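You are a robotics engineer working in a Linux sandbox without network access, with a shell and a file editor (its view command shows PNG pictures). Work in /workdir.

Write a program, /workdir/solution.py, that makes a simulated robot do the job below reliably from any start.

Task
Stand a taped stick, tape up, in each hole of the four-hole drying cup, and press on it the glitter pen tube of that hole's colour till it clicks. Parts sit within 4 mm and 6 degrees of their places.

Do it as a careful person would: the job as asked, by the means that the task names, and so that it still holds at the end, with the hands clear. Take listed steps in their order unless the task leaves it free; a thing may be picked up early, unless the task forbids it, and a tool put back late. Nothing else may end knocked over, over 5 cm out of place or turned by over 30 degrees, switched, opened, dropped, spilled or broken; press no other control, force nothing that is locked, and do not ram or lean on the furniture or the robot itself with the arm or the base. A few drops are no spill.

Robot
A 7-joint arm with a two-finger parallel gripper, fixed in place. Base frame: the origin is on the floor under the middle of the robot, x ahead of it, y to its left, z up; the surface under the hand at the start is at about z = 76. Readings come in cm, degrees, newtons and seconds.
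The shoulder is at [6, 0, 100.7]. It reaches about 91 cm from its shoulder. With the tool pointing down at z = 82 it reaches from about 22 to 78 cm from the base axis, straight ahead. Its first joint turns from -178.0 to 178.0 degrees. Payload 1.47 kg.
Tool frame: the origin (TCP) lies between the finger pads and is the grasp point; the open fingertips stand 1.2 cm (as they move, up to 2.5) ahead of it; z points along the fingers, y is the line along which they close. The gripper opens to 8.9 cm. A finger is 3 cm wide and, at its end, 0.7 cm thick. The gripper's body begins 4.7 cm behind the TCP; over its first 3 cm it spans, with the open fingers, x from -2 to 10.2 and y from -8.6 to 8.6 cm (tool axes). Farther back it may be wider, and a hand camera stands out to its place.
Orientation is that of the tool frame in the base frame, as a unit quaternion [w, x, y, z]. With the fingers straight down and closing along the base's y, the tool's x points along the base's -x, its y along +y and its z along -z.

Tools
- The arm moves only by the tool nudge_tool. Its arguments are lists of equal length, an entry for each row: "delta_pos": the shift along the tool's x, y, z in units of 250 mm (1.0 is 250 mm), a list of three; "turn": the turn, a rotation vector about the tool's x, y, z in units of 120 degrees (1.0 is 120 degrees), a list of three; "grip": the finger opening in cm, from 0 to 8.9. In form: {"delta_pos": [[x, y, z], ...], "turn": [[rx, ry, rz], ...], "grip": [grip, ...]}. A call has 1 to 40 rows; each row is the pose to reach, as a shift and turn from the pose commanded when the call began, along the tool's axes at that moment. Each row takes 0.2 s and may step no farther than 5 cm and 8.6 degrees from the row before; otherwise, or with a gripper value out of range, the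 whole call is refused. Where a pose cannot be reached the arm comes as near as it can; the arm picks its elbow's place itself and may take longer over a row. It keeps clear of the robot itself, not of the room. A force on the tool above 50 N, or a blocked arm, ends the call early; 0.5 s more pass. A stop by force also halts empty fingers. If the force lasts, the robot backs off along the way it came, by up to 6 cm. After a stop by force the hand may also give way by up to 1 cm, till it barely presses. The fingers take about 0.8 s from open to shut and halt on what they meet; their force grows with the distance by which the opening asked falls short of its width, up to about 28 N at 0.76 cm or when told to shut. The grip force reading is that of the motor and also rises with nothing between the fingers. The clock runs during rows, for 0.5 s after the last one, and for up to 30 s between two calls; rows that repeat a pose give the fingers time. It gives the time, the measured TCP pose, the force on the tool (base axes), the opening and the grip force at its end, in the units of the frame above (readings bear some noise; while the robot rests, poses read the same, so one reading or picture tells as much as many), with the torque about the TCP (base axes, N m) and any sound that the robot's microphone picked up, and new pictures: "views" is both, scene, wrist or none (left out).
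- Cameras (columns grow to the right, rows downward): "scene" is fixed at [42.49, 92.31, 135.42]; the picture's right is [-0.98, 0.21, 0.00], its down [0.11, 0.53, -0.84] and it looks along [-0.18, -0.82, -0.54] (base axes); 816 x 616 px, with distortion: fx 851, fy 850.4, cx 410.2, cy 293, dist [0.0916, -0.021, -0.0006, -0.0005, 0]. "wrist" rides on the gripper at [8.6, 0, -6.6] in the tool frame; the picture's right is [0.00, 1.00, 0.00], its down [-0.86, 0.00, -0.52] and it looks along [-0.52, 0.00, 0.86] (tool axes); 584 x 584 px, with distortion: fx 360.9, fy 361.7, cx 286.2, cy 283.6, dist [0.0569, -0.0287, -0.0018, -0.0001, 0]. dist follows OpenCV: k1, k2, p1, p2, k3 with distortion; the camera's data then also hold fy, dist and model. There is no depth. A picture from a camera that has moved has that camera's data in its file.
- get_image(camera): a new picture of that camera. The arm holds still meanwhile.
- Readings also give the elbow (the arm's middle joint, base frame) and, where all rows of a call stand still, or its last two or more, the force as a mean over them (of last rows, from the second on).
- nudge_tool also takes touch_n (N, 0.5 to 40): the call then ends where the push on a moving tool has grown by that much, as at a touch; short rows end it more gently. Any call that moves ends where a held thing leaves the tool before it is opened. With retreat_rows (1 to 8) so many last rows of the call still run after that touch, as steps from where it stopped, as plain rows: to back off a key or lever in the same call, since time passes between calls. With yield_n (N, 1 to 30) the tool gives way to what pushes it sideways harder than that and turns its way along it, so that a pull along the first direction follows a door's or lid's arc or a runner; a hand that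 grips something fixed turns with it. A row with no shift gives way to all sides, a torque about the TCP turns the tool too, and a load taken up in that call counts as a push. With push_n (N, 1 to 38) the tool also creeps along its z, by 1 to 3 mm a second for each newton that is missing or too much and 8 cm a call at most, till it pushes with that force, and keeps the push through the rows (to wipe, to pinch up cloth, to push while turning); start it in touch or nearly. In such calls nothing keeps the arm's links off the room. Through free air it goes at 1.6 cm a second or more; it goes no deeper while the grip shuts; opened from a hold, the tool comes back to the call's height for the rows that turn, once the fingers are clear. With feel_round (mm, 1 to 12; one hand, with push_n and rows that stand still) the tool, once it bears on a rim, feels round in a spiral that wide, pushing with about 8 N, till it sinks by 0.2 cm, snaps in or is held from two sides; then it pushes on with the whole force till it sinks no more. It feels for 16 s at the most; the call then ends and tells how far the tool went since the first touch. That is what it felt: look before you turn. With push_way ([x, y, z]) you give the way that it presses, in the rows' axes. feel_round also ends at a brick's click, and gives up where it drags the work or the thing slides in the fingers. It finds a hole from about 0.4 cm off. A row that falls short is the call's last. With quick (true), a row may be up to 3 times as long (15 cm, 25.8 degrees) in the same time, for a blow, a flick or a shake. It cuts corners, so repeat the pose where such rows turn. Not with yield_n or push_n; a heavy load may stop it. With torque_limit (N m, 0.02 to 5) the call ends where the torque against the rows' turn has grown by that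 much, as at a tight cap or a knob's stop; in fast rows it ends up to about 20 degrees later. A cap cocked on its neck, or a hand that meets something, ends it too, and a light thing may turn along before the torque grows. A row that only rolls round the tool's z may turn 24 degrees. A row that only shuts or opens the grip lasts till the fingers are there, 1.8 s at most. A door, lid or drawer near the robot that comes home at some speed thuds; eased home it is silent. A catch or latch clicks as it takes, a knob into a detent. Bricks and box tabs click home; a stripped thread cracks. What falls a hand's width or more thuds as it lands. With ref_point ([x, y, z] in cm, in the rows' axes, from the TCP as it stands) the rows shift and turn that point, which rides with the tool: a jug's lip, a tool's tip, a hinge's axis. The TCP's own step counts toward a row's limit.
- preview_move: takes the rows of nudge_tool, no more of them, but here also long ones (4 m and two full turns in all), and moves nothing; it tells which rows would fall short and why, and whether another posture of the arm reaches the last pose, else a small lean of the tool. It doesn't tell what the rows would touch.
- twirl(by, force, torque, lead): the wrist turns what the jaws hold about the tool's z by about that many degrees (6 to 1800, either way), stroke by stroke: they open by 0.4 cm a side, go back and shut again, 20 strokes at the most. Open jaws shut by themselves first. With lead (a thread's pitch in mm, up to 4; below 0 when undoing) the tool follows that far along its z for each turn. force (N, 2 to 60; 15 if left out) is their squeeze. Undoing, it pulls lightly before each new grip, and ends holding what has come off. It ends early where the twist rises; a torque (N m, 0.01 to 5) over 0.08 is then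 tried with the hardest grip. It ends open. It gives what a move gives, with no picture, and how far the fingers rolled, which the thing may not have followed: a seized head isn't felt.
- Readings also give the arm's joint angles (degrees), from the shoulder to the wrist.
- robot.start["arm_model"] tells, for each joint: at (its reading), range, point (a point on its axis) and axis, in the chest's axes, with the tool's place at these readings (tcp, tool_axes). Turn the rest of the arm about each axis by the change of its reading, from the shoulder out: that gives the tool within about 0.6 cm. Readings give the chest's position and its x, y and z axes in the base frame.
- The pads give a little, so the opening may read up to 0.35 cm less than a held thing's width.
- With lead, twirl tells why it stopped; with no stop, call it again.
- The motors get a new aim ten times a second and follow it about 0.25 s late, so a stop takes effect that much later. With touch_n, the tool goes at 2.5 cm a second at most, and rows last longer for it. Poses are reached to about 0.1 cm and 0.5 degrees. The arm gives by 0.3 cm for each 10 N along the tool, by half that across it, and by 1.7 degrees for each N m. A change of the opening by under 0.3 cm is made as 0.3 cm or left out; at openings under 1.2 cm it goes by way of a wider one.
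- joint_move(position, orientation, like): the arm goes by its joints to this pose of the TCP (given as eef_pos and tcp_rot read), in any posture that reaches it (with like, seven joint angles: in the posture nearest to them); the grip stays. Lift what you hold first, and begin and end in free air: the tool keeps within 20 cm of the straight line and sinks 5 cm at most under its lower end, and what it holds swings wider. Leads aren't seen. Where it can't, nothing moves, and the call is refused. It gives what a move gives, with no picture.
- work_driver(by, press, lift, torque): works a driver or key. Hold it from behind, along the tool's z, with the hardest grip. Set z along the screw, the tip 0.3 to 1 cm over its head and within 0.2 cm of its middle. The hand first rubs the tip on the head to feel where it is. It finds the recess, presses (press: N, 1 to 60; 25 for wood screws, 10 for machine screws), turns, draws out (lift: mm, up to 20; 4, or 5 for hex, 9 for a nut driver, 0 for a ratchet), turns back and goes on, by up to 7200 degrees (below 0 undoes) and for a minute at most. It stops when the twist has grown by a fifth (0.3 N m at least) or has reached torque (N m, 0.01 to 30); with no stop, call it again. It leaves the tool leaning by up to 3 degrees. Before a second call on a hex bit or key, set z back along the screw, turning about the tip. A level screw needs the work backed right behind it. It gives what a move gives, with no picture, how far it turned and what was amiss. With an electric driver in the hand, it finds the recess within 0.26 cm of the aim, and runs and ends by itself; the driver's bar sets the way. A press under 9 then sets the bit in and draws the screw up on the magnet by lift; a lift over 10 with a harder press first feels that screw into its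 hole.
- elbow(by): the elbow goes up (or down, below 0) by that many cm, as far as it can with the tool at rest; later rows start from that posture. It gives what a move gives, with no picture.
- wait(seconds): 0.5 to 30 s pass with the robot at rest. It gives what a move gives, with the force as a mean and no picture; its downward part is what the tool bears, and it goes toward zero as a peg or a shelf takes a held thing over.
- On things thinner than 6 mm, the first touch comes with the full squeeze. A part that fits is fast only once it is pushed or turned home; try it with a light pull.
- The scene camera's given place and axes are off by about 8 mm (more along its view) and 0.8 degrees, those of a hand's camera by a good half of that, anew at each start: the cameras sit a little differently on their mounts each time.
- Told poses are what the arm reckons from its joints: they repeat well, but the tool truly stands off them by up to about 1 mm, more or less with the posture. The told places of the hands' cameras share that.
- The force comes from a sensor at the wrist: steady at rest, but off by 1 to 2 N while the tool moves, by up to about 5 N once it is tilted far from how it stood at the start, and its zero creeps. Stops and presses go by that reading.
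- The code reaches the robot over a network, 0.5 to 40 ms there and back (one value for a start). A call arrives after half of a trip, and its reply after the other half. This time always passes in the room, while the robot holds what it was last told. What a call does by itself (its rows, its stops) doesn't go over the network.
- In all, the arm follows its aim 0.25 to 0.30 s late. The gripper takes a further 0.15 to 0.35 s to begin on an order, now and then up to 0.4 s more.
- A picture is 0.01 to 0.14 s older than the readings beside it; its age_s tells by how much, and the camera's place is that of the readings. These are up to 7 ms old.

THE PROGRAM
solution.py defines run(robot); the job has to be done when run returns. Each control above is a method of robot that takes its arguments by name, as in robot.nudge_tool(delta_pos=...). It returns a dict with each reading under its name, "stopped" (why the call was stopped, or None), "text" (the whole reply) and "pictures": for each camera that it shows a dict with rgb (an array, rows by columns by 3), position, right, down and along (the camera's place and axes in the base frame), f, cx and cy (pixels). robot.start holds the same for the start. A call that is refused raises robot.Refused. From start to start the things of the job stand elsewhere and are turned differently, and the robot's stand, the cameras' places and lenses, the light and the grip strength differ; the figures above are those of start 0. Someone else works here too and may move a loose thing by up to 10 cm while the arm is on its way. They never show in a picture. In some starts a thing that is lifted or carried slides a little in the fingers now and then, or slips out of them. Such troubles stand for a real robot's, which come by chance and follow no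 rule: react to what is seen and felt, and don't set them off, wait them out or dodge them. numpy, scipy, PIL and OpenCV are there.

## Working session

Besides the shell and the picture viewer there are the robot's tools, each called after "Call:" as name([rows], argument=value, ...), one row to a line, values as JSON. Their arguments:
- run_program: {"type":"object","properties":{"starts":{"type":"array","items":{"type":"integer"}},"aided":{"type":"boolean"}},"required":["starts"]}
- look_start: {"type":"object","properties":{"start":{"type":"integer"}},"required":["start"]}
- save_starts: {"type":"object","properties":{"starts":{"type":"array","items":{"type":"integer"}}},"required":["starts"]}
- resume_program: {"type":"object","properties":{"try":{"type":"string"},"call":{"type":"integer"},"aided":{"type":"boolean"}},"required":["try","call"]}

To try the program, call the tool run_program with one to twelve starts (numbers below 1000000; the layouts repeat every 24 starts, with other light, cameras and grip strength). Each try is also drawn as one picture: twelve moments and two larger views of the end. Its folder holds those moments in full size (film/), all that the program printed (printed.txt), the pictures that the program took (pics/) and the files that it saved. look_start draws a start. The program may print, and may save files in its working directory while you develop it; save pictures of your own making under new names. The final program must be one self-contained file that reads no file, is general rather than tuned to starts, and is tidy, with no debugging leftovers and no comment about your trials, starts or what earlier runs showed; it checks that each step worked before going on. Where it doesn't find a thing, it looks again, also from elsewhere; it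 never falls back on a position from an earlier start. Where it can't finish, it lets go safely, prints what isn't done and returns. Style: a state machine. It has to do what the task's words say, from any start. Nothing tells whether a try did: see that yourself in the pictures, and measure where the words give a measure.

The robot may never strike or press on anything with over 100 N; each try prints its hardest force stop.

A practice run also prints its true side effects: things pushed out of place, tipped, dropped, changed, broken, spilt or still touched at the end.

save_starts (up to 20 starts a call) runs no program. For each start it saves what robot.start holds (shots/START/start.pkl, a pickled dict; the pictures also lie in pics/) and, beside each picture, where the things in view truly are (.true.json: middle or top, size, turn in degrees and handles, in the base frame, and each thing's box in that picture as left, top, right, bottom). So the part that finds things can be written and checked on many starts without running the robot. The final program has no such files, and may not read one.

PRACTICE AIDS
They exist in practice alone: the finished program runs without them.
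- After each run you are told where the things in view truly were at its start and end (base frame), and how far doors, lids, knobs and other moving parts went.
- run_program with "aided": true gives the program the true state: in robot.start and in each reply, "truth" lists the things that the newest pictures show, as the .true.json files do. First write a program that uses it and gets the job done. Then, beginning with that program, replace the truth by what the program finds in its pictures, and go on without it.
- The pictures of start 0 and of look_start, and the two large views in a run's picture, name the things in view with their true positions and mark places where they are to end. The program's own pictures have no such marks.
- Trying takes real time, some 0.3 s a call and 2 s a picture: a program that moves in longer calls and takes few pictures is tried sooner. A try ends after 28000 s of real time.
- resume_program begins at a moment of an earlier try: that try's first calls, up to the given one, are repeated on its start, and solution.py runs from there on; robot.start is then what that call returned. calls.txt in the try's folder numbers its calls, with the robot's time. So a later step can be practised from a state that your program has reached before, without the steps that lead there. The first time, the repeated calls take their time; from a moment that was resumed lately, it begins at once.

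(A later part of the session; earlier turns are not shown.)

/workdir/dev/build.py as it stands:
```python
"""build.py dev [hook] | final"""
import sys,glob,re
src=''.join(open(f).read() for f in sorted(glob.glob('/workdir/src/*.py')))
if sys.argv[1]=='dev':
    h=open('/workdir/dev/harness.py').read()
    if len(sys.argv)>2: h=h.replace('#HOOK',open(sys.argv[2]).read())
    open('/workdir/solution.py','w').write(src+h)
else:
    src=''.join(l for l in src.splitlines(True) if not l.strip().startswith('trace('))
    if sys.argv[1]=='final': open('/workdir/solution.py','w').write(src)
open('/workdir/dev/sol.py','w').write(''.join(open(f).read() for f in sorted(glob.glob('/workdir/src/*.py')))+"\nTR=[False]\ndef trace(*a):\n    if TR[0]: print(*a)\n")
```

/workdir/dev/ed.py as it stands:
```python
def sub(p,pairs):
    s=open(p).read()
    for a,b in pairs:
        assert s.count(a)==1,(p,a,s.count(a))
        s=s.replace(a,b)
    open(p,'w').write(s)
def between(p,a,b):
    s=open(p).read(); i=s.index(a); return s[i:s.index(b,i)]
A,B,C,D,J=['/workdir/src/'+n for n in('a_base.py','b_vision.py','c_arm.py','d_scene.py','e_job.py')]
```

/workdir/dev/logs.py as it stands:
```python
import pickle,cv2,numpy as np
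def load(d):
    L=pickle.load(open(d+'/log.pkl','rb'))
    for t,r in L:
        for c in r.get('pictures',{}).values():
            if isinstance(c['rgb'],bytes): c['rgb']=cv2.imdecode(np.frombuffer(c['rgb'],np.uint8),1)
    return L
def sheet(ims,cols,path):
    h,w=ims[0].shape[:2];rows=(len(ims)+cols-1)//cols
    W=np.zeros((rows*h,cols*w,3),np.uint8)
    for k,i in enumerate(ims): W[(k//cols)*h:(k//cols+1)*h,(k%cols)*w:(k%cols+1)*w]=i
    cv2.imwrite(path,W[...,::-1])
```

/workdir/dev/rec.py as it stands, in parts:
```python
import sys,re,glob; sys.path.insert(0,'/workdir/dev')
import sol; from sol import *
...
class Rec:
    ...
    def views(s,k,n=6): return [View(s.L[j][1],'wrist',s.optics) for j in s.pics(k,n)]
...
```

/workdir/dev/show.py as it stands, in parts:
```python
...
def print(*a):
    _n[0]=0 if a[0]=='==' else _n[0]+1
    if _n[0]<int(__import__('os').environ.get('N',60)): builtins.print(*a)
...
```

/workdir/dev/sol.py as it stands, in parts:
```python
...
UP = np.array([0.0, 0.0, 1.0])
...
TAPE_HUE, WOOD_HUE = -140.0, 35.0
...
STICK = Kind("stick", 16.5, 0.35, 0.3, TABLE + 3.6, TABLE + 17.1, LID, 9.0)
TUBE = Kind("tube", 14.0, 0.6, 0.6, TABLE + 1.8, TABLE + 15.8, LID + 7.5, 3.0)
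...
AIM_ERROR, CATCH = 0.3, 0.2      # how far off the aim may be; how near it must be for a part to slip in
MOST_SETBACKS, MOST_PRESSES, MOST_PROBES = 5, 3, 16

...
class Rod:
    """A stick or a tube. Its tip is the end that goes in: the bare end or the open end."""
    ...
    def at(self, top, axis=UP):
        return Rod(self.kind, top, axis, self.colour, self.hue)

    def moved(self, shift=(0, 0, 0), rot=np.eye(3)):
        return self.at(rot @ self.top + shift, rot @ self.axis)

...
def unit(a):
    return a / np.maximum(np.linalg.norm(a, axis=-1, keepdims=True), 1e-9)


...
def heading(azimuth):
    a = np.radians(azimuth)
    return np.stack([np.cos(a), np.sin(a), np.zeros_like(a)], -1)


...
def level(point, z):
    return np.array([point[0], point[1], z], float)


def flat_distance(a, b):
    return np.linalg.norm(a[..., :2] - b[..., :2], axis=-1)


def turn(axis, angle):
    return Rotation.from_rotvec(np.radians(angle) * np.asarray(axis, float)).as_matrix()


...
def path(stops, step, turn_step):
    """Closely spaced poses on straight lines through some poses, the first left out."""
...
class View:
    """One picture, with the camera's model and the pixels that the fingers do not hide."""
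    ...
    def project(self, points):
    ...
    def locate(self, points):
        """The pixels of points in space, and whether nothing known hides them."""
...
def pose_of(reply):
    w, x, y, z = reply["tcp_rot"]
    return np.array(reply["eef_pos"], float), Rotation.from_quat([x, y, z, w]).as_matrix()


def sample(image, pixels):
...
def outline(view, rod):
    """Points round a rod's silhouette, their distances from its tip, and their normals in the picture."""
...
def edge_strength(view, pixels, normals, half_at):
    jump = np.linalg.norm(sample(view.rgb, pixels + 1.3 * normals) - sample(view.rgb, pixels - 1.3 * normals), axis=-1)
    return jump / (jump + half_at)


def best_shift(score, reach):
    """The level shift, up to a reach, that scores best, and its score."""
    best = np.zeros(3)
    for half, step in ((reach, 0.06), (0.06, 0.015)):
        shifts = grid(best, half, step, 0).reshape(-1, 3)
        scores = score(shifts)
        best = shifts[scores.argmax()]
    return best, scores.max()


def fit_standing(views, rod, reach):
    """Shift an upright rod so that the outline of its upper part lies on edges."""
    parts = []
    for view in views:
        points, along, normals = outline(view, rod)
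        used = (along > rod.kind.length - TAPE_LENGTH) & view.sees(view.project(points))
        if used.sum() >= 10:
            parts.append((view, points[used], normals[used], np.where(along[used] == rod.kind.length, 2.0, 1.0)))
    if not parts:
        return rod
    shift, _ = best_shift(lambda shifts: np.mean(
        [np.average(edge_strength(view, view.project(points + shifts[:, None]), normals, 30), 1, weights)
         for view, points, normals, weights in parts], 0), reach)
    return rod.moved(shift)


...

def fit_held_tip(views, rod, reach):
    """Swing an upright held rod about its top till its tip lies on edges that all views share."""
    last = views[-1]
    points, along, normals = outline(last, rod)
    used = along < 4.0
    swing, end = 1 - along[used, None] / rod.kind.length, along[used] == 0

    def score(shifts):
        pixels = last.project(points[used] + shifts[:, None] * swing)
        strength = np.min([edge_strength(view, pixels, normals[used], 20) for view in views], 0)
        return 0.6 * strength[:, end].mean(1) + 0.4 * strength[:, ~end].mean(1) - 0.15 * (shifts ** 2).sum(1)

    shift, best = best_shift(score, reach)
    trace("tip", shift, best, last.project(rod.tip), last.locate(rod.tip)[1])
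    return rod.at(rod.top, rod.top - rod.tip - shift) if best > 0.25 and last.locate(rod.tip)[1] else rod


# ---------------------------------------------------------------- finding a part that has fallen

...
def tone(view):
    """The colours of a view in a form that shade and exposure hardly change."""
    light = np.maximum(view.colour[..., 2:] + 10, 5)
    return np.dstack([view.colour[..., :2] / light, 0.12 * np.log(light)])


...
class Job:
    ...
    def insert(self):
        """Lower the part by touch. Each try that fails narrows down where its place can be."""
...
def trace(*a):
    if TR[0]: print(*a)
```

```bash
cd /workdir && cat > tmp/e1.py <<'E'
import sys; sys.path.insert(0,'/workdir/dev')
from ed import *
sub(B,[('''    """The level shift, up to a reach, that scores best, and its score."""
''','''    """The level shift, up to a reach, that scores best; a long one has to score better."""
'''),
('''        scores = score(shifts)
        best = shifts[scores.argmax()]
    return best, scores.max()
''','''        best = shifts[(score(shifts) - 0.15 * (shifts ** 2).sum(1)).argmax()]
    return best
'''),
('''    shift, _ = best_shift(lambda shifts: np.mean(
        [np.average(edge_strength(view, view.project(points + shifts[:, None]), normals, 30), 1, weights)
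         for view, points, normals, weights in parts], 0), reach)
    return rod.moved(shift)
''','''    return rod.moved(best_shift(lambda shifts: np.mean(
        [np.average(edge_strength(view, view.project(points + shifts[:, None]), normals, 30), 1, weights)
         for view, points, normals, weights in parts], 0), reach))
'''),
(between(B,'def fit_held_tip','# ---------------------------------------------------------------- finding a part that has fallen'),
'''def held_slide(views, rod):
    """How far a held rod has slid down along itself: where its colour ends at an edge in all views."""
    points, along, normals = outline(views[-1], rod)
    crown, slides = along == rod.kind.length, np.arange(-2.0, MOST_SLIDE, 0.04)
    pixels, normals = views[-1].project(points[crown] - slides[:, None, None] * rod.axis)[:, 2:-2], normals[crown][2:-2]
    scores = []
    for view in views:
        inside, outside = (sample(tone(view), pixels + side * normals) for side in (-2.5, 2.5))
        deep, beyond = (sample(tone(view), pixels + side * normals) @ heading(rod.hue) for side in (-7, 7))
        jump = np.linalg.norm(inside - outside, axis=-1)
        scores.append((jump / (jump + 0.1)).mean(1) * np.clip((deep - np.maximum(beyond, 0)).mean(1) / 0.15, 0, 1))
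    score = np.min(scores, 0)
    k = (score - np.minimum(0.2 * slides ** 2, 0.15)).argmax()
    trace("slide", slides[k], score[k], score[np.abs(slides - slides[k]) > 0.5].max())
    return slides[k] if score[k] > 0.2 else 0.0


def held_swing(views, rod, pinch, rot, reach):
    """A held rod, swung about the pinch till its tip lies on edges that all views share."""
    last, length = views[-1], rod.kind.length
    points, along, normals = outline(last, rod)
    used = along < 4.0
    points, normals, end = points[used], normals[used], along[used] == 0
    pivot = np.clip((pinch - rod.tip) @ rod.axis, length / 3, length)
    share = 1 - along[used, None] / pivot
    across = np.array(list(product(np.arange(-reach, reach, 0.05), np.arange(-0.6, 0.61, 0.03))))
    shifts = across @ np.array([np.cross(rot[:, 1], rod.axis), rot[:, 1]])
    pixels = last.project(points + shifts[:, None] * share)
    onward = 8 * unit(pixels[:, end].mean(1, keepdims=True) - pixels[:, ~end].mean(1, keepdims=True))

    def edges(pixels, normals):
        return np.min([edge_strength(view, pixels, normals, 20) for view in views], 0).mean(1)

    score = (0.6 * edges(pixels[:, end], normals[end]) + 0.4 * edges(pixels[:, ~end], normals[~end])
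             - 0.3 * edges(pixels[:, end][:, [0, -1]] + onward, normals[end][[0, -1]]))
    k = (score - np.minimum(0.15 * (shifts ** 2).sum(1), 0.12)).argmax()
    trace("tip", across[k], score[k], score[np.linalg.norm(across - across[k], axis=1) > 0.5].max(initial=0))
    if score[k] < 0.2 or not last.locate(rod.tip + shifts[k])[1]:
        return rod
    axis = unit(pivot * rod.axis - shifts[k])
    return rod.at(rod.tip + pivot * rod.axis + (length - pivot) * axis, axis)


def fit_held(views, rod, pos, rot):
    """A held rod as it now sits in the fingers, from views that differ only in their background."""
    for reach in (3.5, 1.0):
        rod = rod.moved(-held_slide(views, rod) * rod.axis)
        rod = held_swing(views, rod, pos + 1.2 * rot[:, 2], rot, reach)
    return rod


''')])
sub(A,[('''MOST_SETBACKS,''','''MOST_SLIDE = 6.0                 # how far a part can slide down and still be in the fingers
MOST_SETBACKS,''')])
E
python tmp/e1.py; python dev/build.py none; cat > tmp/theld.py <<'E'
import sys; sys.path.insert(0,'dev')
from rec import *
import pickle,time
H=pickle.load(open('tmp/held.pkl','rb')); rng=np.random.default_rng(0); res={}
tr=[]; sol.trace=lambda *a: tr.append(a)
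for i,h in enumerate(H):
    kind=STICK if h['task'][0]=='stick' else TUBE; V=[View(r,'wrist',h['optics']) for r in h['replies']]; pos,rot=pose_of(h['replies'][-1]); t=h['truth']
    c=np.array(t['centre']); lean=np.degrees(np.arccos(-rot[2,2])); hue=h['hue'] if kind is TUBE else TAPE_HUE
    true=Rod(kind,c+kind.length/2*UP,hue=hue); depth=true.top[2]-pos[2]
    cases=[('nom',0,0)]+([('slid',3.3,0)] if depth<2 else [('up',-1.2,0)])+[('swung',0,rng.choice([-8,8]))]
    if t['tilt']>1: cases=[('tilted',3.0,0)] if depth<0 else []
    for name,s,th in cases:
        rod=true.moved(s*UP+np.r_[rng.normal(0,.05,2),rng.normal(0,.1)])
        if name=='tilted': rod=Rod(kind,pos+1.2*UP,hue=hue)
        pv=level(rod.top,pos[2]-1.1); rod=rod.moved(-pv).moved(pv,turn(rot[:,1],th))
        tr.clear(); t0=time.time(); f=fit_held(V,rod,pos,rot); dt=time.time()-t0
        e=f.middle-c; tilt=np.degrees(np.arccos(f.axis[2])); et=flat_distance(f.tip,true.tip) if name!='tilted' else 0
        res.setdefault((name,kind.name,lean>30),[]).append((abs(e[2]),et))
        if abs(e[2])>.5 or et>.3 or (name=='tilted' and '-t' in sys.argv): print(i,h['d'][5:],h['k'],h['task'][1],kind.name,name,th,'lean %.0f depth %.1f'%(lean,depth),e,'tip %.2f tilt %.0f/%d'%(et,tilt,t['tilt']),' '.join(str(np.round(x,2)) for a in tr[:2] for x in a[1:]))
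for k,e in sorted(res.items()): print(k,len(e),np.percentile(e,[50,90,100],axis=0).T.ravel())
print(dt)
E
python tmp/theld.py -t | cut -c1-170 | tail -70
```

```text
70 017_start4 256 yellow tube swung -8 lean 25 depth 1.2 [-0.47 -0.31 -1.12] tip 1.33 tilt 6/0 1.16 0.6 0.59 [-0.35  0.24] 0.28 0.33
72 017_start40 73 orange stick slid 0 lean 25 depth -2.0 [-0.02 -0.06 -1.44] tip 0.19 tilt 1/0 4.84 0.72 0.69 [ 0.25 -0.03] 0.71 0.47
73 017_start40 129 orange stick tilted 0 lean 23 depth -2.0 [0.   0.14 0.01] tip 0.00 tilt 6/5 3.08 0.79 0.68 [ 1.6  -0.45] 0.73 0.41
74 017_start40 186 orange stick tilted 0 lean 26 depth -2.0 [-0.09  0.04 -1.64] tip 0.00 tilt 7/5 4.84 0.79 0.7 [ 1.8  -0.57] 0.65 0.46
75 017_start40 242 orange stick tilted 0 lean 28 depth -1.9 [ 0.02 -0.02 -0.17] tip 0.00 tilt 6/6 3.2 0.65 0.63 [1.7  0.12] 0.74 0.49
76 017_start40 298 orange stick tilted 0 lean 28 depth -2.0 [-0.01 -0.06 -0.23] tip 0.00 tilt 10/10 3.32 0.72 0.67 [2.95 0.06] 0.77 0.39
77 017_start40 354 orange stick tilted 0 lean 28 depth -2.1 [-0.14  0.09 -1.66] tip 0.00 tilt 12/11 4.96 0.79 0.72 [ 3.4  -0.21] 0.65 0.45
81 017_start40 530 yellow tube nom 0 lean 25 depth 1.2 [-0.7  -0.22 -5.75] tip 1.47 tilt 6/0 5.64 0.66 0.61 [1.4  0.27] 0.58 0.4
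81 017_start40 530 yellow tube slid 0 lean 25 depth 1.2 [-0.16 -0.07 -1.27] tip 0.34 tilt 1/0 4.64 0.59 0.42 [0.25 0.03] 0.51 0.39
81 017_start40 530 yellow tube swung 8 lean 25 depth 1.2 [-0.42 -0.16 -5.13] tip 1.21 tilt 6/0 5.08 0.66 0.64 [3.45 0.09] 0.5 0.28
82 017_start40 564 red tube nom 0 lean 25 depth 1.1 [-0.58 -0.46 -5.79] tip 1.40 tilt 5/0 5.8 0.71 0.65 [1.3  0.27] 0.51 0.45
82 017_start40 564 red tube slid 0 lean 25 depth 1.1 [-0.05 -0.05 -1.33] tip 0.22 tilt 1/0 4.64 0.57 0.22 [0.25 0.09] 0.49 0.4
82 017_start40 564 red tube swung 8 lean 25 depth 1.1 [-0.3  -0.28 -4.88] tip 1.19 tilt 6/0 4.88 0.71 0.68 [3.45 0.27] 0.47 0.29
88 017_start62 195 teal tube nom 0 lean 25 depth 1.2 [ 0.01 -0.03 -5.98] tip 0.03 tilt 0/0 0.28 0.47 0.57 [-0.05 -0.09] 0.32 0.43
88 017_start62 195 teal tube swung -8 lean 25 depth 1.2 [-0.63 -0.59  0.7 ] tip 2.29 tilt 12/0 -0.08 0.51 0.5 [0.75 0.24] 0.44 0.41
89 017_start62 228 red tube swung -8 lean 25 depth 1.1 [-0.67  0.07  0.34] tip 1.71 tilt 9/0 -0.28 0.69 0.67 [0.1  0.15] 0.37 0.47
90 017_start62 261 yellow tube swung -8 lean 25 depth 1.2 [-0.26 -0.66  0.32] tip 1.72 tilt 8/0 -0.32 0.7 0.57 [-0.1   0.27] 0.39 0.43
95 017_start63 156 orange tube slid 0 lean 25 depth 1.2 [-0.15 -0.08 -1.63] tip 0.32 tilt 1/0 4.96 0.64 0.6 [0.3  0.03] 0.64 0.44
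103 017_start64 156 teal tube slid 0 lean 25 depth 1.3 [-0.04 -0.03 -1.43] tip 0.16 tilt 1/0 4.56 0.48 0.44 [ 0.15 -0.06] 0.29 0.39
103 017_start64 156 teal tube swung -8 lean 25 depth 1.3 [-0.53 -0.62 -1.23] tip 1.77 tilt 8/0 1.24 0.49 0.41 [-0.05  0.21] 0.33 0.39
105 017_start64 222 orange tube slid 0 lean 25 depth 1.3 [-0.16 -0.04 -1.41] tip 0.31 tilt 1/0 4.56 0.7 0.67 [0.2  0.03] 0.47 0.39
106 017_start64 256 red tube nom 0 lean 25 depth 1.1 [-0.38 -0.24 -5.73] tip 0.93 tilt 4/0 0.04 0.56 0.7 [-0.    0.15] 0.46 0.41
106 017_start64 256 red tube slid 0 lean 25 depth 1.1 [-0.14 -0.11 -1.53] tip 0.31 tilt 1/0 4.76 0.64 0.54 [0.25 0.06] 0.45 0.42
106 017_start64 256 red tube swung -8 lean 25 depth 1.1 [-0.88 -0.19  0.56] tip 2.13 tilt 10/0 -0.28 0.54 0.66 [ 0.4 -0.3] 0.41 0.45
111 017_start65 161 orange tube swung -8 lean 25 depth 1.2 [-0.43 -0.36  0.34] tip 1.54 tilt 8/0 -0.16 0.74 0.67 [-0.   -0.21] 0.38 0.42
112 017_start65 194 red tube swung -8 lean 25 depth 1.1 [-0.73 -0.51  0.22] tip 2.14 tilt 10/0 -0.04 0.67 0.62 [0.45 0.36] 0.48 0.42
119 017_start66 157 yellow tube swung -8 lean 25 depth 1.0 [-0.29 -0.46  0.64] tip 1.43 tilt 7/1 -0.52 0.65 0.54 [-0.15  0.15] 0.38 0.48
121 017_start66 223 red tube slid 0 lean 25 depth -1.7 [-0.18 -0.1  -2.51] tip 0.47 tilt 2/0 5.88 0.68 0.67 [ 0.45 -0.09] 0.45 0.48
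122 017_start66 296 red tube tilted 0 lean 27 depth -1.7 [ 0.23 -1.01 -0.18] tip 0.00 tilt 3/13 3.08 0.83 0.7 [-0.65 -0.51] 0.48 0.46
123 017_start66 370 red tube tilted 0 lean 26 depth -1.8 [-2.01 -0.45 -2.44] tip 0.00 tilt 6/13 5.4 0.71 0.66 [ 1.45 -0.18] 0.56 0.52
124 017_start66 444 red tube tilted 0 lean 28 depth -1.9 [-0.79 -0.69 -0.04] tip 0.00 tilt 1/9 3.2 0.73 0.71 [-0.    0.15] 0.43 0.51
125 017_start66 518 red tube tilted 0 lean 28 depth -1.9 [ 0.05 -0.06  0.01] tip 0.00 tilt 12/12 3.28 0.81 0.67 [-2.8  -0.21] 0.54 0.44
126 017_start66 592 red tube tilted 0 lean 27 depth -2.1 [ 0.01 -0.   -1.76] tip 0.00 tilt 10/11 5.32 0.77 0.73 [-2.45  0.09] 0.59 0.56
127 017_start66 696 orange tube swung -8 lean 25 depth 1.0 [-0.39 -0.34  0.48] tip 1.38 tilt 7/0 -0.4 0.66 0.64 [-0.2   0.21] 0.43 0.52
132 017_start67 161 red tube swung -8 lean 25 depth 1.2 [-0.38 -0.61  0.86] tip 2.03 tilt 11/0 -0.52 0.7 0.69 [0.2  0.33] 0.4 0.49
141 017_start68 190 teal tube slid 0 lean 25 depth 1.2 [-0.03  0.   -1.3 ] tip 0.22 tilt 2/0 4.56 0.45 0.38 [ 0.35 -0.12] 0.47 0.37
141 017_start68 190 teal tube swung -8 lean 25 depth 1.2 [-0.36 -0.17 -5.47] tip 0.87 tilt 4/0 -0.4 0.35 0.46 [-1.6  -0.12] 0.45 0.44
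145 018_start38 77 yellow stick up 0 lean 25 depth 3.1 [-0.04 -0.03 -0.61] tip 0.10 tilt 0/0 -0.44 0.6 0.64 [0.05 0.06] 0.74 0.55
147 018_start38 132 teal stick nom 0 lean 25 depth 3.1 [-0.06 -0.08 -0.68] tip 0.15 tilt 1/0 0.28 0.55 0.49 [-0.05  0.12] 0.75 0.6
147 018_start38 132 teal stick up 0 lean 25 depth 3.1 [-0.01 -0.06 -0.58] tip 0.15 tilt 1/0 -0.56 0.58 0.5 [0.1  0.09] 0.75 0.6
148 018_start38 160 orange tube up 0 lean 25 depth 3.0 [-0.04 -0.09 -1.07] tip 0.20 tilt 1/0 -0.04 0.64 0.71 [0.2  0.03] 0.47 0.41
148 018_start38 160 orange tube swung 8 lean 25 depth 3.0 [-0.04 -0.03 -1.  ] tip 0.21 tilt 1/0 0.68 0.64 0.62 [1.6  0.12] 0.48 0.37
149 018_start38 194 teal tube up 0 lean 25 depth 2.3 [-0.04 -0.08 -1.31] tip 0.25 tilt 1/0 -0.12 0.57 0.55 [0.2  0.12] 0.36 0.42
149 018_start38 194 teal tube swung -8 lean 25 depth 2.3 [-0.74 -0.41 -0.64] tip 2.22 tilt 11/0 0.6 0.56 0.57 [ 0.25 -0.15] 0.34 0.39
150 018_start38 228 red tube up 0 lean 25 depth 3.0 [ 0.07 -0.07 -1.09] tip 0.24 tilt 1/0 0.0 0.65 0.7 [0.2  0.09] 0.3 0.37
150 018_start38 228 red tube swung -8 lean 25 depth 3.0 [ 0.42 -0.8  -2.25] tip 2.02 tilt 9/0 -0.32 0.72 0.7 [-0.   0.3] 0.35 0.32
151 018_start38 261 yellow tube up 0 lean 25 depth 2.9 [ 0.04 -0.03 -0.93] tip 0.19 tilt 1/0 -0.04 0.6 0.73 [0.25 0.06] 0.39 0.38
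153 018_start4 74 red stick tilted 0 lean 25 depth -0.5 [-0.46  0.03 -1.42] tip 0.00 tilt 1/2 3.12 0.68 0.59 [0.25 0.  ] 0.66 0.53
158 018_start40 162 teal tube up 0 lean 25 depth 2.2 [-0.05 -0.06 -1.09] tip 0.23 tilt 1/0 0.08 0.58 0.71 [0.25 0.06] 0.44 0.4
159 018_start40 197 yellow tube nom 0 lean 25 depth 3.0 [-0.06 -0.02 -0.56] tip 0.10 tilt 0/0 0.08 0.55 0.55 [-0.    0.03] 0.48 0.37
159 018_start40 197 yellow tube up 0 lean 25 depth 3.0 [-0.09 -0.04 -0.89] tip 0.19 tilt 1/0 -0.16 0.54 0.67 [0.15 0.  ] 0.48 0.38
160 018_start40 316 red tube up 0 lean 25 depth 3.0 [ 0.04 -0.02 -0.91] tip 0.22 tilt 1/0 -0.12 0.65 0.69 [0.2  0.15] 0.5 0.31
160 018_start40 316 red tube swung 8 lean 25 depth 3.0 [ 0.04  0.04 -0.74] tip 0.20 tilt 2/0 0.4 0.67 0.69 [1.65 0.09] 0.51 0.29
165 018_start66 158 yellow tube up 0 lean 25 depth 2.3 [-0.06 -0.04 -1.01] tip 0.20 tilt 1/0 -0.08 0.59 0.72 [ 0.25 -0.06] 0.53 0.4
166 018_start66 280 red tube up 0 lean 25 depth 3.0 [-0.14 -0.08 -1.65] tip 0.37 tilt 2/0 0.52 0.75 0.72 [0.35 0.03] 0.44 0.45
166 018_start66 280 red tube swung -8 lean 25 depth 3.0 [-0.34 -0.28  0.29] tip 1.56 tilt 9/0 -0.16 0.66 0.67 [0.2  0.15] 0.41 0.45
('nom', 'stick', np.False_) 85 [0.11 0.3  0.68 0.07 0.14 0.21]
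('nom', 'tube', np.False_) 60 [0.13 0.33 5.98 0.08 0.16 2.52]
('nom', 'tube', np.True_) 8 [0.09 0.29 0.46 0.11 0.22 0.4 ]
('slid', 'stick', np.False_) 72 [0.12 0.27 1.44 0.07 0.14 0.21]
('slid', 'tube', np.False_) 50 [0.17 1.59 5.56 0.07 0.32 1.02]
('slid', 'tube', np.True_) 8 [0.11 1.15 3.48 0.13 0.36 0.43]
('swung', 'stick', np.False_) 85 [0.11 0.32 0.85 0.08 0.16 0.2 ]
('swung', 'tube', np.False_) 60 [0.23 2.34 5.47 0.1  1.89 2.29]
('swung', 'tube', np.True_) 8 [0.12 0.23 0.23 0.14 0.26 0.44]
('tilted', 'stick', np.False_) 6 [0.82 1.65 1.66 0.   0.   0.  ]
('tilted', 'tube', np.False_) 5 [0.18 2.17 2.44 0.   0.   0.  ]
('up', 'stick', np.False_) 13 [0.19 0.56 0.61 0.1  0.16 0.16]
('up', 'tube', np.False_) 10 [1.04 1.35 1.65 0.21 0.27 0.37]
0.1307697296142578
```

```bash
cd /workdir && cat > tmp/prof.py <<'E'
import sys; sys.path.insert(0,'dev')
from rec import *
import pickle
H=pickle.load(open('tmp/held.pkl','rb')); ims=[]
for i in map(int,sys.argv[1:]):
    h=H[i]; kind=STICK if h['task'][0]=='stick' else TUBE; V=[View(r,'wrist',h['optics']) for r in h['replies']]; pos,rot=pose_of(h['replies'][-1]); t=h['truth']
    hue=h['hue'] if kind is TUBE else TAPE_HUE; true=Rod(kind,np.array(t['centre'])+kind.length/2*UP,hue=hue); v=V[-1]
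    top=v.project(true.top); row=[]
    x0=int(top[0])-35
    im=(255*(h['replies'][-1]['pictures']['wrist']['rgb'][280:584,x0:x0+70]/255.)**.55).astype(np.uint8)
    P=np.full((304,90,3),255,np.uint8); P[:,20]=180;P[:,30]=220
    for v,c in zip(V,((255,0,0),(0,0,255))):
        col=v.colour[280:584,x0+29:x0+41].mean(1); y=col@heading(hue)
        cv2.polylines(P,[np.c_[np.clip(20+5*y,0,89),np.arange(304)].astype(np.int32)],False,c)
    cv2.polylines(P,[np.c_[np.clip(20+1*col[:,2],0,89),np.arange(304)].astype(np.int32)],False,(0,160,0))
    cr=int(V[-1].project(outline(V[-1],true)[0])[:,1].max())-280
    if cr<304: P[cr,:]=0
    ims.append(cv2.resize(np.hstack([im,P]),None,fx=1.25,fy=1.25,interpolation=cv2.INTER_NEAREST))
sheet(ims,7,'tmp/a.png')
E
python tmp/prof.py 65 72 81 88 106 121 141 145 147 148 149 150 151 153 154 158 159 160 162 165 166
```

```text
(no output)
```

View /workdir/tmp/a.png

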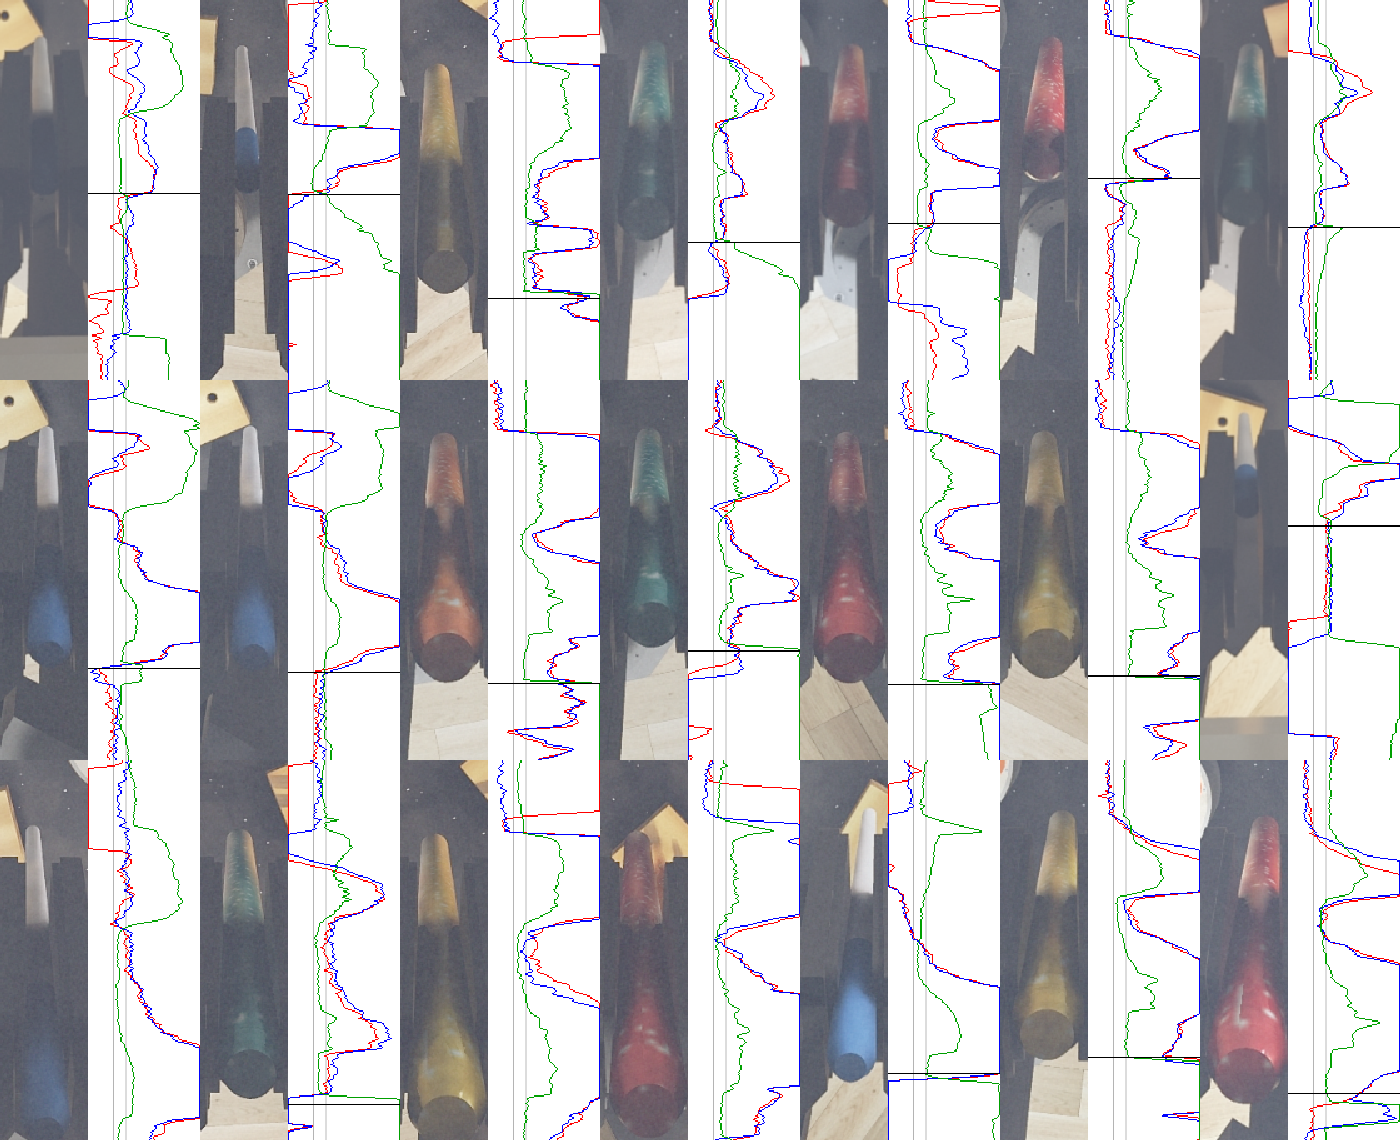

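```bash
cd /workdir && cat > tmp/e2.py <<'E'
import sys; sys.path.insert(0,'/workdir/dev')
from ed import *
sub(B,[(between(B,'def held_slide','def held_swing'),
'''def held_slide(views, rod):
    """How far a held rod has slid down along itself, by where its colour ends between the fingers."""
    points, along, normals = outline(views[-1], rod)
    crown, slides = along == rod.kind.length, np.arange(MOST_SLIDE, -1.5, -0.04)
    pixels, normals = views[-1].project(points[crown] - slides[:, None, None] * rod.axis), normals[crown]
    tones = [tone(view) for view in views]
    strength = np.min([(sample(image, pixels[:, 4:-4]) @ heading(rod.hue)).mean(1) for image in tones], 0)
    shown = (pixels[:, 6] < np.array(tones[0].shape[1::-1]) - 4).all(1)
    rough = slides[np.cumsum(shown * np.clip(strength - 0.24, -0.05, 0.2)).argmax()]
    jump = np.min([np.linalg.norm(sample(image, pixels + 2 * normals) - sample(image, pixels - 2 * normals), axis=-1)
                   for image in tones], 0)[:, 1:-1]
    slide = slides[((jump / (jump + 0.1)).mean(1) * (np.abs(slides - rough + 0.6) < 0.9)).argmax()]
    trace("slide", rough, slide)
    return slide if abs(slide) > 0.8 and rough < MOST_SLIDE and shown[slides >= slide].all() else 0.0


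''')])
E
python tmp/e2.py; python dev/build.py none; cat > tmp/tsl.py <<'E'
import sys; sys.path.insert(0,'dev')
from rec import *
import pickle,time
H=pickle.load(open('tmp/held.pkl','rb')); rng=np.random.default_rng(0); res={}
tr=[]; sol.trace=lambda *a: tr.append(a)
for i,h in enumerate(H):
    kind=STICK if h['task'][0]=='stick' else TUBE; V=[View(r,'wrist',h['optics']) for r in h['replies']]; pos,rot=pose_of(h['replies'][-1]); t=h['truth']
    c=np.array(t['centre']); lean=np.degrees(np.arccos(-rot[2,2])); hue=h['hue'] if kind is TUBE else TAPE_HUE
    true=Rod(kind,c+kind.length/2*UP,hue=hue); depth=true.top[2]-pos[2]
    if t['tilt']>2: true=Rod(kind,level(pos+1.2*rot[:,2]*0,true.top[2]),hue=hue)
    for s in sorted({0,max(3.2-depth,0)}):
        tr.clear(); e=held_slide(V,true.moved(s*UP))-s; r=np.array(tr[0][1:])-s
        res.setdefault((kind.name,lean>30,round(depth)),[]).append(r)
        if abs(e)>.85: print(i,h['d'][5:],h['k'],h['task'][1],kind.name,'lean %.0f depth %.1f s %.1f tilt %d'%(lean,depth,s,t['tilt']),round(e,2),r)
for k,e in sorted(res.items()): print(k,len(e),np.percentile(e,[0,10,50,90,100],axis=0).T.ravel())
E
python tmp/tsl.py | tail -50
```

```text
47 016_start15 304 red tube lean 25 depth 1.2 s 2.0 tilt 0 -1.97 [-1.29 -1.21]
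48 016_start9 46 teal stick lean 25 depth 1.2 s 2.0 tilt 0 -2.04 [3.96 3.96]
49 016_start9 73 yellow stick lean 25 depth 1.2 s 2.0 tilt 0 -1.98 [4.02 3.62]
50 016_start9 101 orange stick lean 25 depth 1.2 s 2.0 tilt 0 -2.04 [3.96 3.96]
51 016_start9 128 red stick lean 25 depth 1.3 s 1.9 tilt 0 -1.94 [4.06 4.06]
52 016_start9 185 red tube lean 25 depth 1.3 s 1.9 tilt 0 -1.89 [-3.17 -3.29]
55 016_start9 484 orange tube lean 90 depth 1.7 s 1.5 tilt 0 -2.74 [-2.66 -2.74]
60 017_start38 428 orange tube lean 25 depth 0.9 s 0.0 tilt 0 5.32 [5.08 5.32]
60 017_start38 428 orange tube lean 25 depth 0.9 s 2.3 tilt 0 1.57 [1.61 1.57]
68 017_start4 190 red tube lean 25 depth 1.2 s 0.0 tilt 0 5.56 [5.68 5.56]
68 017_start4 190 red tube lean 25 depth 1.2 s 2.0 tilt 0 -1.99 [4.01 3.61]
69 017_start4 223 teal tube lean 25 depth 1.2 s 2.0 tilt 0 1.83 [1.83 1.83]
80 017_start40 497 teal tube lean 25 depth 1.3 s 0.0 tilt 0 5.4 [5.4 5.4]
81 017_start40 530 yellow tube lean 25 depth 1.2 s 0.0 tilt 0 5.32 [5.32 5.32]
81 017_start40 530 yellow tube lean 25 depth 1.2 s 2.0 tilt 0 -1.98 [4.02 3.7 ]
82 017_start40 564 red tube lean 25 depth 1.1 s 0.0 tilt 0 5.48 [5.24 5.48]
82 017_start40 564 red tube lean 25 depth 1.1 s 2.1 tilt 0 -2.08 [3.92 2.48]
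83 017_start62 47 red stick lean 25 depth 1.3 s 1.9 tilt 0 -1.93 [4.07 3.43]
84 017_start62 77 yellow stick lean 25 depth 1.3 s 1.9 tilt 0 -1.91 [4.09 2.69]
85 017_start62 105 orange stick lean 25 depth 1.3 s 1.9 tilt 0 -1.91 [4.09 2.73]
86 017_start62 133 teal stick lean 25 depth 1.3 s 1.9 tilt 0 -1.87 [4.13 3.21]
91 017_start63 46 yellow stick lean 25 depth 1.2 s 2.0 tilt 0 -1.97 [4.03 3.43]
92 017_start63 73 red stick lean 25 depth 1.2 s 2.0 tilt 0 -2.03 [3.97 2.93]
93 017_start63 101 teal stick lean 25 depth 1.3 s 1.9 tilt 0 -1.89 [4.11 3.43]
99 017_start64 46 red stick lean 25 depth 1.2 s 2.0 tilt 0 -1.97 [4.03 4.03]
100 017_start64 73 orange stick lean 25 depth 1.2 s 2.0 tilt 0 -1.98 [4.02 4.02]
101 017_start64 101 yellow stick lean 25 depth 1.2 s 2.0 tilt 0 -1.98 [4.02 4.02]
102 017_start64 128 teal stick lean 25 depth 1.3 s 1.9 tilt 0 -1.94 [4.06 4.06]
103 017_start64 156 teal tube lean 25 depth 1.3 s 1.9 tilt 0 -1.89 [4.11 2.87]
106 017_start64 256 red tube lean 25 depth 1.1 s 0.0 tilt 0 1.48 [1.32 1.48]
106 017_start64 256 red tube lean 25 depth 1.1 s 2.1 tilt 0 1.47 [1.35 1.47]
123 017_start66 370 red tube lean 26 depth -1.8 s 0.0 tilt 13 2.08 [1.8  2.08]
123 017_start66 370 red tube lean 26 depth -1.8 s 5.0 tilt 13 -5.0 [1.   0.04]
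126 017_start66 592 red tube lean 27 depth -2.1 s 0.0 tilt 11 2.04 [2.   2.04]
126 017_start66 592 red tube lean 27 depth -2.1 s 5.3 tilt 11 -5.33 [0.67 0.47]
138 017_start68 101 teal stick lean 25 depth 1.3 s 1.9 tilt 0 -1.9 [4.1  2.74]
141 017_start68 190 teal tube lean 25 depth 1.2 s 2.0 tilt 0 -2.01 [3.99 2.75]
149 018_start38 194 teal tube lean 25 depth 2.3 s 0.0 tilt 0 1.36 [1.24 1.36]
149 018_start38 194 teal tube lean 25 depth 2.3 s 0.9 tilt 0 1.38 [1.26 1.38]
('stick', np.False_, -2) 12 [-0.    0.03  0.22  0.5   0.53 -0.2  -0.19  0.12  0.2   0.2 ]
('stick', np.False_, -1) 2 [0.88 0.88 0.89 0.9  0.9  0.66 0.66 0.67 0.68 0.68]
('stick', np.False_, 1) 142 [-0.21 -0.09  3.98  6.    6.   -0.25 -0.12  2.76  4.64  5.24]
('stick', np.False_, 3) 25 [-0.16 -0.09  0.08  0.16  0.19 -0.2  -0.13 -0.    0.4   0.44]
('tube', np.False_, -2) 12 [-0.04 -0.02  0.14  1.72  2.   -0.16 -0.13  0.19  1.88  2.08]
('tube', np.False_, 1) 98 [-3.52 -0.48  0.2   5.13  6.   -3.36 -0.47  0.12  5.08  6.  ]
('tube', np.False_, 2) 6 [-0.   -0.    1.    1.25  1.26 -0.04 -0.04  0.16  1.37  1.38]
('tube', np.False_, 3) 14 [-0.12 -0.1   0.05  0.23  0.24 -0.12 -0.1   0.07  0.15  0.16]
('tube', np.True_, 1) 4 [-0.2  -0.2  -0.16 -0.1  -0.09 -0.16 -0.16 -0.14 -0.12 -0.12]
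('tube', np.True_, 2) 12 [-2.66 -0.84 -0.07  0.07  0.1  -2.74 -0.92 -0.01  0.13  0.16]
('tube', np.True_, 7) 4 [-0.56 -0.56 -0.56 -0.48 -0.44 -0.56 -0.56 -0.54 -0.46 -0.44]
```

```bash
cd /workdir && cat > tmp/tipz.py <<'E'
import sys; sys.path.insert(0,'dev')
from rec import *
import pickle
H=pickle.load(open('tmp/held.pkl','rb')); ims=[]
for i in map(int,sys.argv[1:]):
    h=H[i]; kind=STICK if h['task'][0]=='stick' else TUBE; V=[View(r,'wrist',h['optics']) for r in h['replies']]; t=h['truth']
    true=Rod(kind,np.array(t['centre'])+kind.length/2*UP); c=V[-1].project(true.tip).astype(int); o=c-[20,25]
    row=[]
    for r in h['replies']:
        im=r['pictures']['wrist']['rgb'][o[1]:o[1]+60,o[0]:o[0]+40]; im=cv2.resize((255*(im/255.)**.6).astype(np.uint8),None,fx=4,fy=4,interpolation=cv2.INTER_CUBIC); row.append(im)
    for p in V[-1].project(outline(V[-1],true)[0])[-30::2]: cv2.circle(row[-1],tuple(((p-o+.5)*4).astype(int)),1,(0,255,0),-1)
    ims.append(np.hstack(row))
sheet(ims,4,'tmp/a.png')
E
python tmp/tipz.py 70 88 89 103 106 111 112 119 121 132 149 150 141 127 166 90
```

```text
(no output)
```

View /workdir/tmp/a.png

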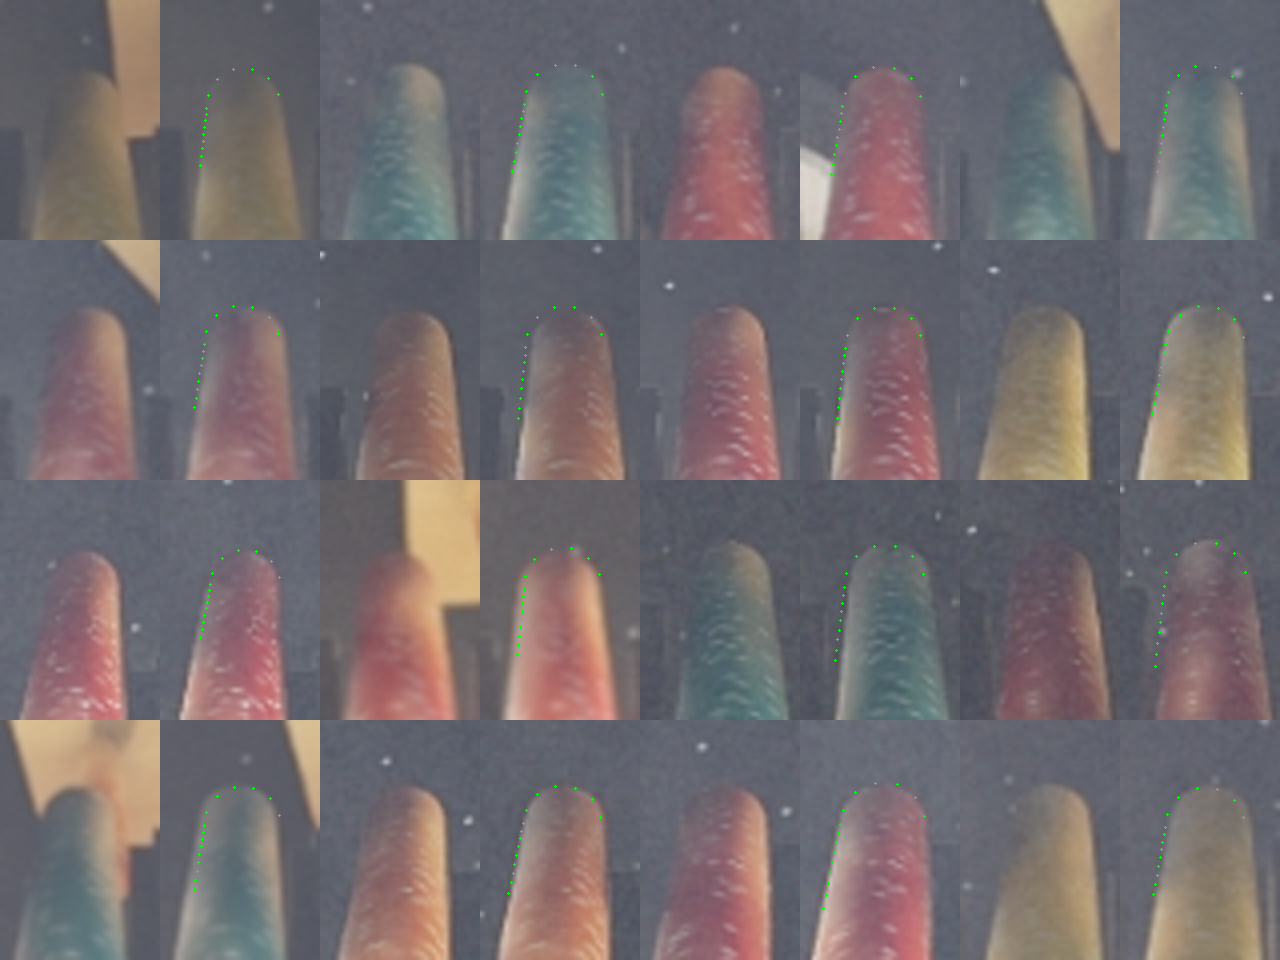

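```bash
cd /workdir && cat > tmp/ttip.py <<'E'
import sys; sys.path.insert(0,'dev')
from rec import *
import pickle,time
H=pickle.load(open('tmp/held.pkl','rb')); rng=np.random.default_rng(0); res={}
def scores(views,rod,rot,reach=3.5):
    last=views[-1]; points, along, normals = outline(last, rod); used = along < 3.0
    points, normals, end = points[used], normals[used], along[used] == 0
    share=1-along[used,None]/(rod.kind.length-3)
    across = np.array(list(product(np.arange(-reach, reach, 0.05), np.arange(-0.6, 0.61, 0.04))))
    shifts = across @ np.array([np.cross(rot[:, 1], rod.axis), rot[:, 1]])
    px = last.project(points + shifts[:, None] * share); n=normals[end]; e=px[:,end]; out={}
    def E(p,n,h=20): return np.min([edge_strength(v,p,n,h) for v in views],0).mean(1)
    fl=E(px[:,~end],normals[~end]); en=E(e,n); o1=E(e+3.5*n,n); o2=E(e+6.5*n,n)
    out['old']=.6*en+.4*fl
    out['diff']=.6*(en-o1)+.4*fl
    out['diff2']=(en-(o1+o2)/2)+.4*fl
    def D(v,a,b,c):
        j=np.linalg.norm(sample(v.rgb,e+a*n)-sample(v.rgb,e+b*n),axis=-1); return j/(j+c)
    en10=E(e,n,10); far=np.min([np.maximum(D(v,2,5,10),D(v,2,9,10)).mean(1) for v in views],0)
    out['plain']=(en10-far)+.4*fl
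    out['plain2']=(en10-.6*far)+.4*fl
    out['prod']=(.6*en+.4*fl)*(1-far)*1.5
    return across,out
for i,h in enumerate(H):
    kind=STICK if h['task'][0]=='stick' else TUBE; t=h['truth']
    if t['tilt']>1: continue
    V=[View(r,'wrist',h['optics']) for r in h['replies']]; pos,rot=pose_of(h['replies'][-1])
    if rot[2,2]>-.8: continue
    true=Rod(kind,np.array(t['centre'])+kind.length/2*UP); across,out=scores(V,true,rot)
    near=np.linalg.norm(across,axis=1)<.35; far=np.abs(across[:,0])>.5
    for name,s in out.items():
        k=np.where(near,s,-9).argmax(); res.setdefault((name,kind.name),[]).append((s[k]-s[far].max(),s[k],*across[k],i))
for k,e in sorted(res.items()):
    e=np.array(e); print(k,len(e),'margin',np.percentile(e[:,0],[0,2,10,50]),'score',np.percentile(e[:,1],[0,10,50]),'x',np.percentile(e[:,2],[0,10,50,90,100]),e[e[:,0].argsort()[:3],4])
E
python tmp/ttip.py
```

```text
('diff', 'stick') 85 margin [-0.02  0.02  0.09  0.23] score [0.53 0.58 0.65] x [-0.2  -0.13 -0.05 -0.    0.05] [48. 50. 51.]
('diff', 'tube') 60 margin [-0.09 -0.08 -0.02  0.08] score [0.26 0.29 0.44] x [-0.1  -0.05 -0.    0.05  0.2 ] [88. 18. 61.]
('diff2', 'stick') 85 margin [0.06 0.09 0.17 0.36] score [0.74 0.81 0.9 ] x [-0.2  -0.1  -0.05 -0.    0.05] [ 48.  50. 109.]
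('diff2', 'tube') 60 margin [-0.1  -0.08 -0.01  0.17] score [0.34 0.39 0.62] x [-0.1  -0.05 -0.    0.05  0.3 ] [88. 18. 70.]
('old', 'stick') 85 margin [-0.06 -0.06  0.04  0.14] score [0.64 0.7  0.75] x [-0.15 -0.1  -0.05  0.05  0.15] [50. 51. 48.]
('old', 'tube') 60 margin [-0.18 -0.15 -0.12 -0.02] score [0.29 0.34 0.5 ] x [-0.1  -0.05 -0.    0.05  0.3 ] [ 88.  18. 120.]
('plain', 'stick') 85 margin [0.03 0.05 0.14 0.32] score [0.47 0.6  0.68] x [-0.25 -0.15 -0.1  -0.02  0.05] [ 50.  85. 128.]
('plain', 'tube') 60 margin [-0.28  0.05  0.13  0.31] score [0.25 0.36 0.57] x [-0.15 -0.05 -0.    0.05  0.15] [16. 88. 61.]
('plain2', 'stick') 85 margin [0.   0.04 0.11 0.3 ] score [0.7  0.8  0.87] x [-0.25 -0.15 -0.05 -0.    0.05] [ 50.  48. 128.]
('plain2', 'tube') 60 margin [-0.14 -0.07  0.05  0.2 ] score [0.39 0.46 0.69] x [-0.1  -0.05 -0.    0.05  0.15] [16. 88. 61.]
('prod', 'stick') 85 margin [-0.06  0.04  0.07  0.21] score [0.39 0.51 0.61] x [-0.25 -0.15 -0.1  -0.05  0.05] [85. 50. 83.]
('prod', 'tube') 60 margin [-0.17  0.01  0.06  0.2 ] score [0.33 0.38 0.53] x [-0.15 -0.05 -0.    0.05  0.15] [16. 88. 18.]
```

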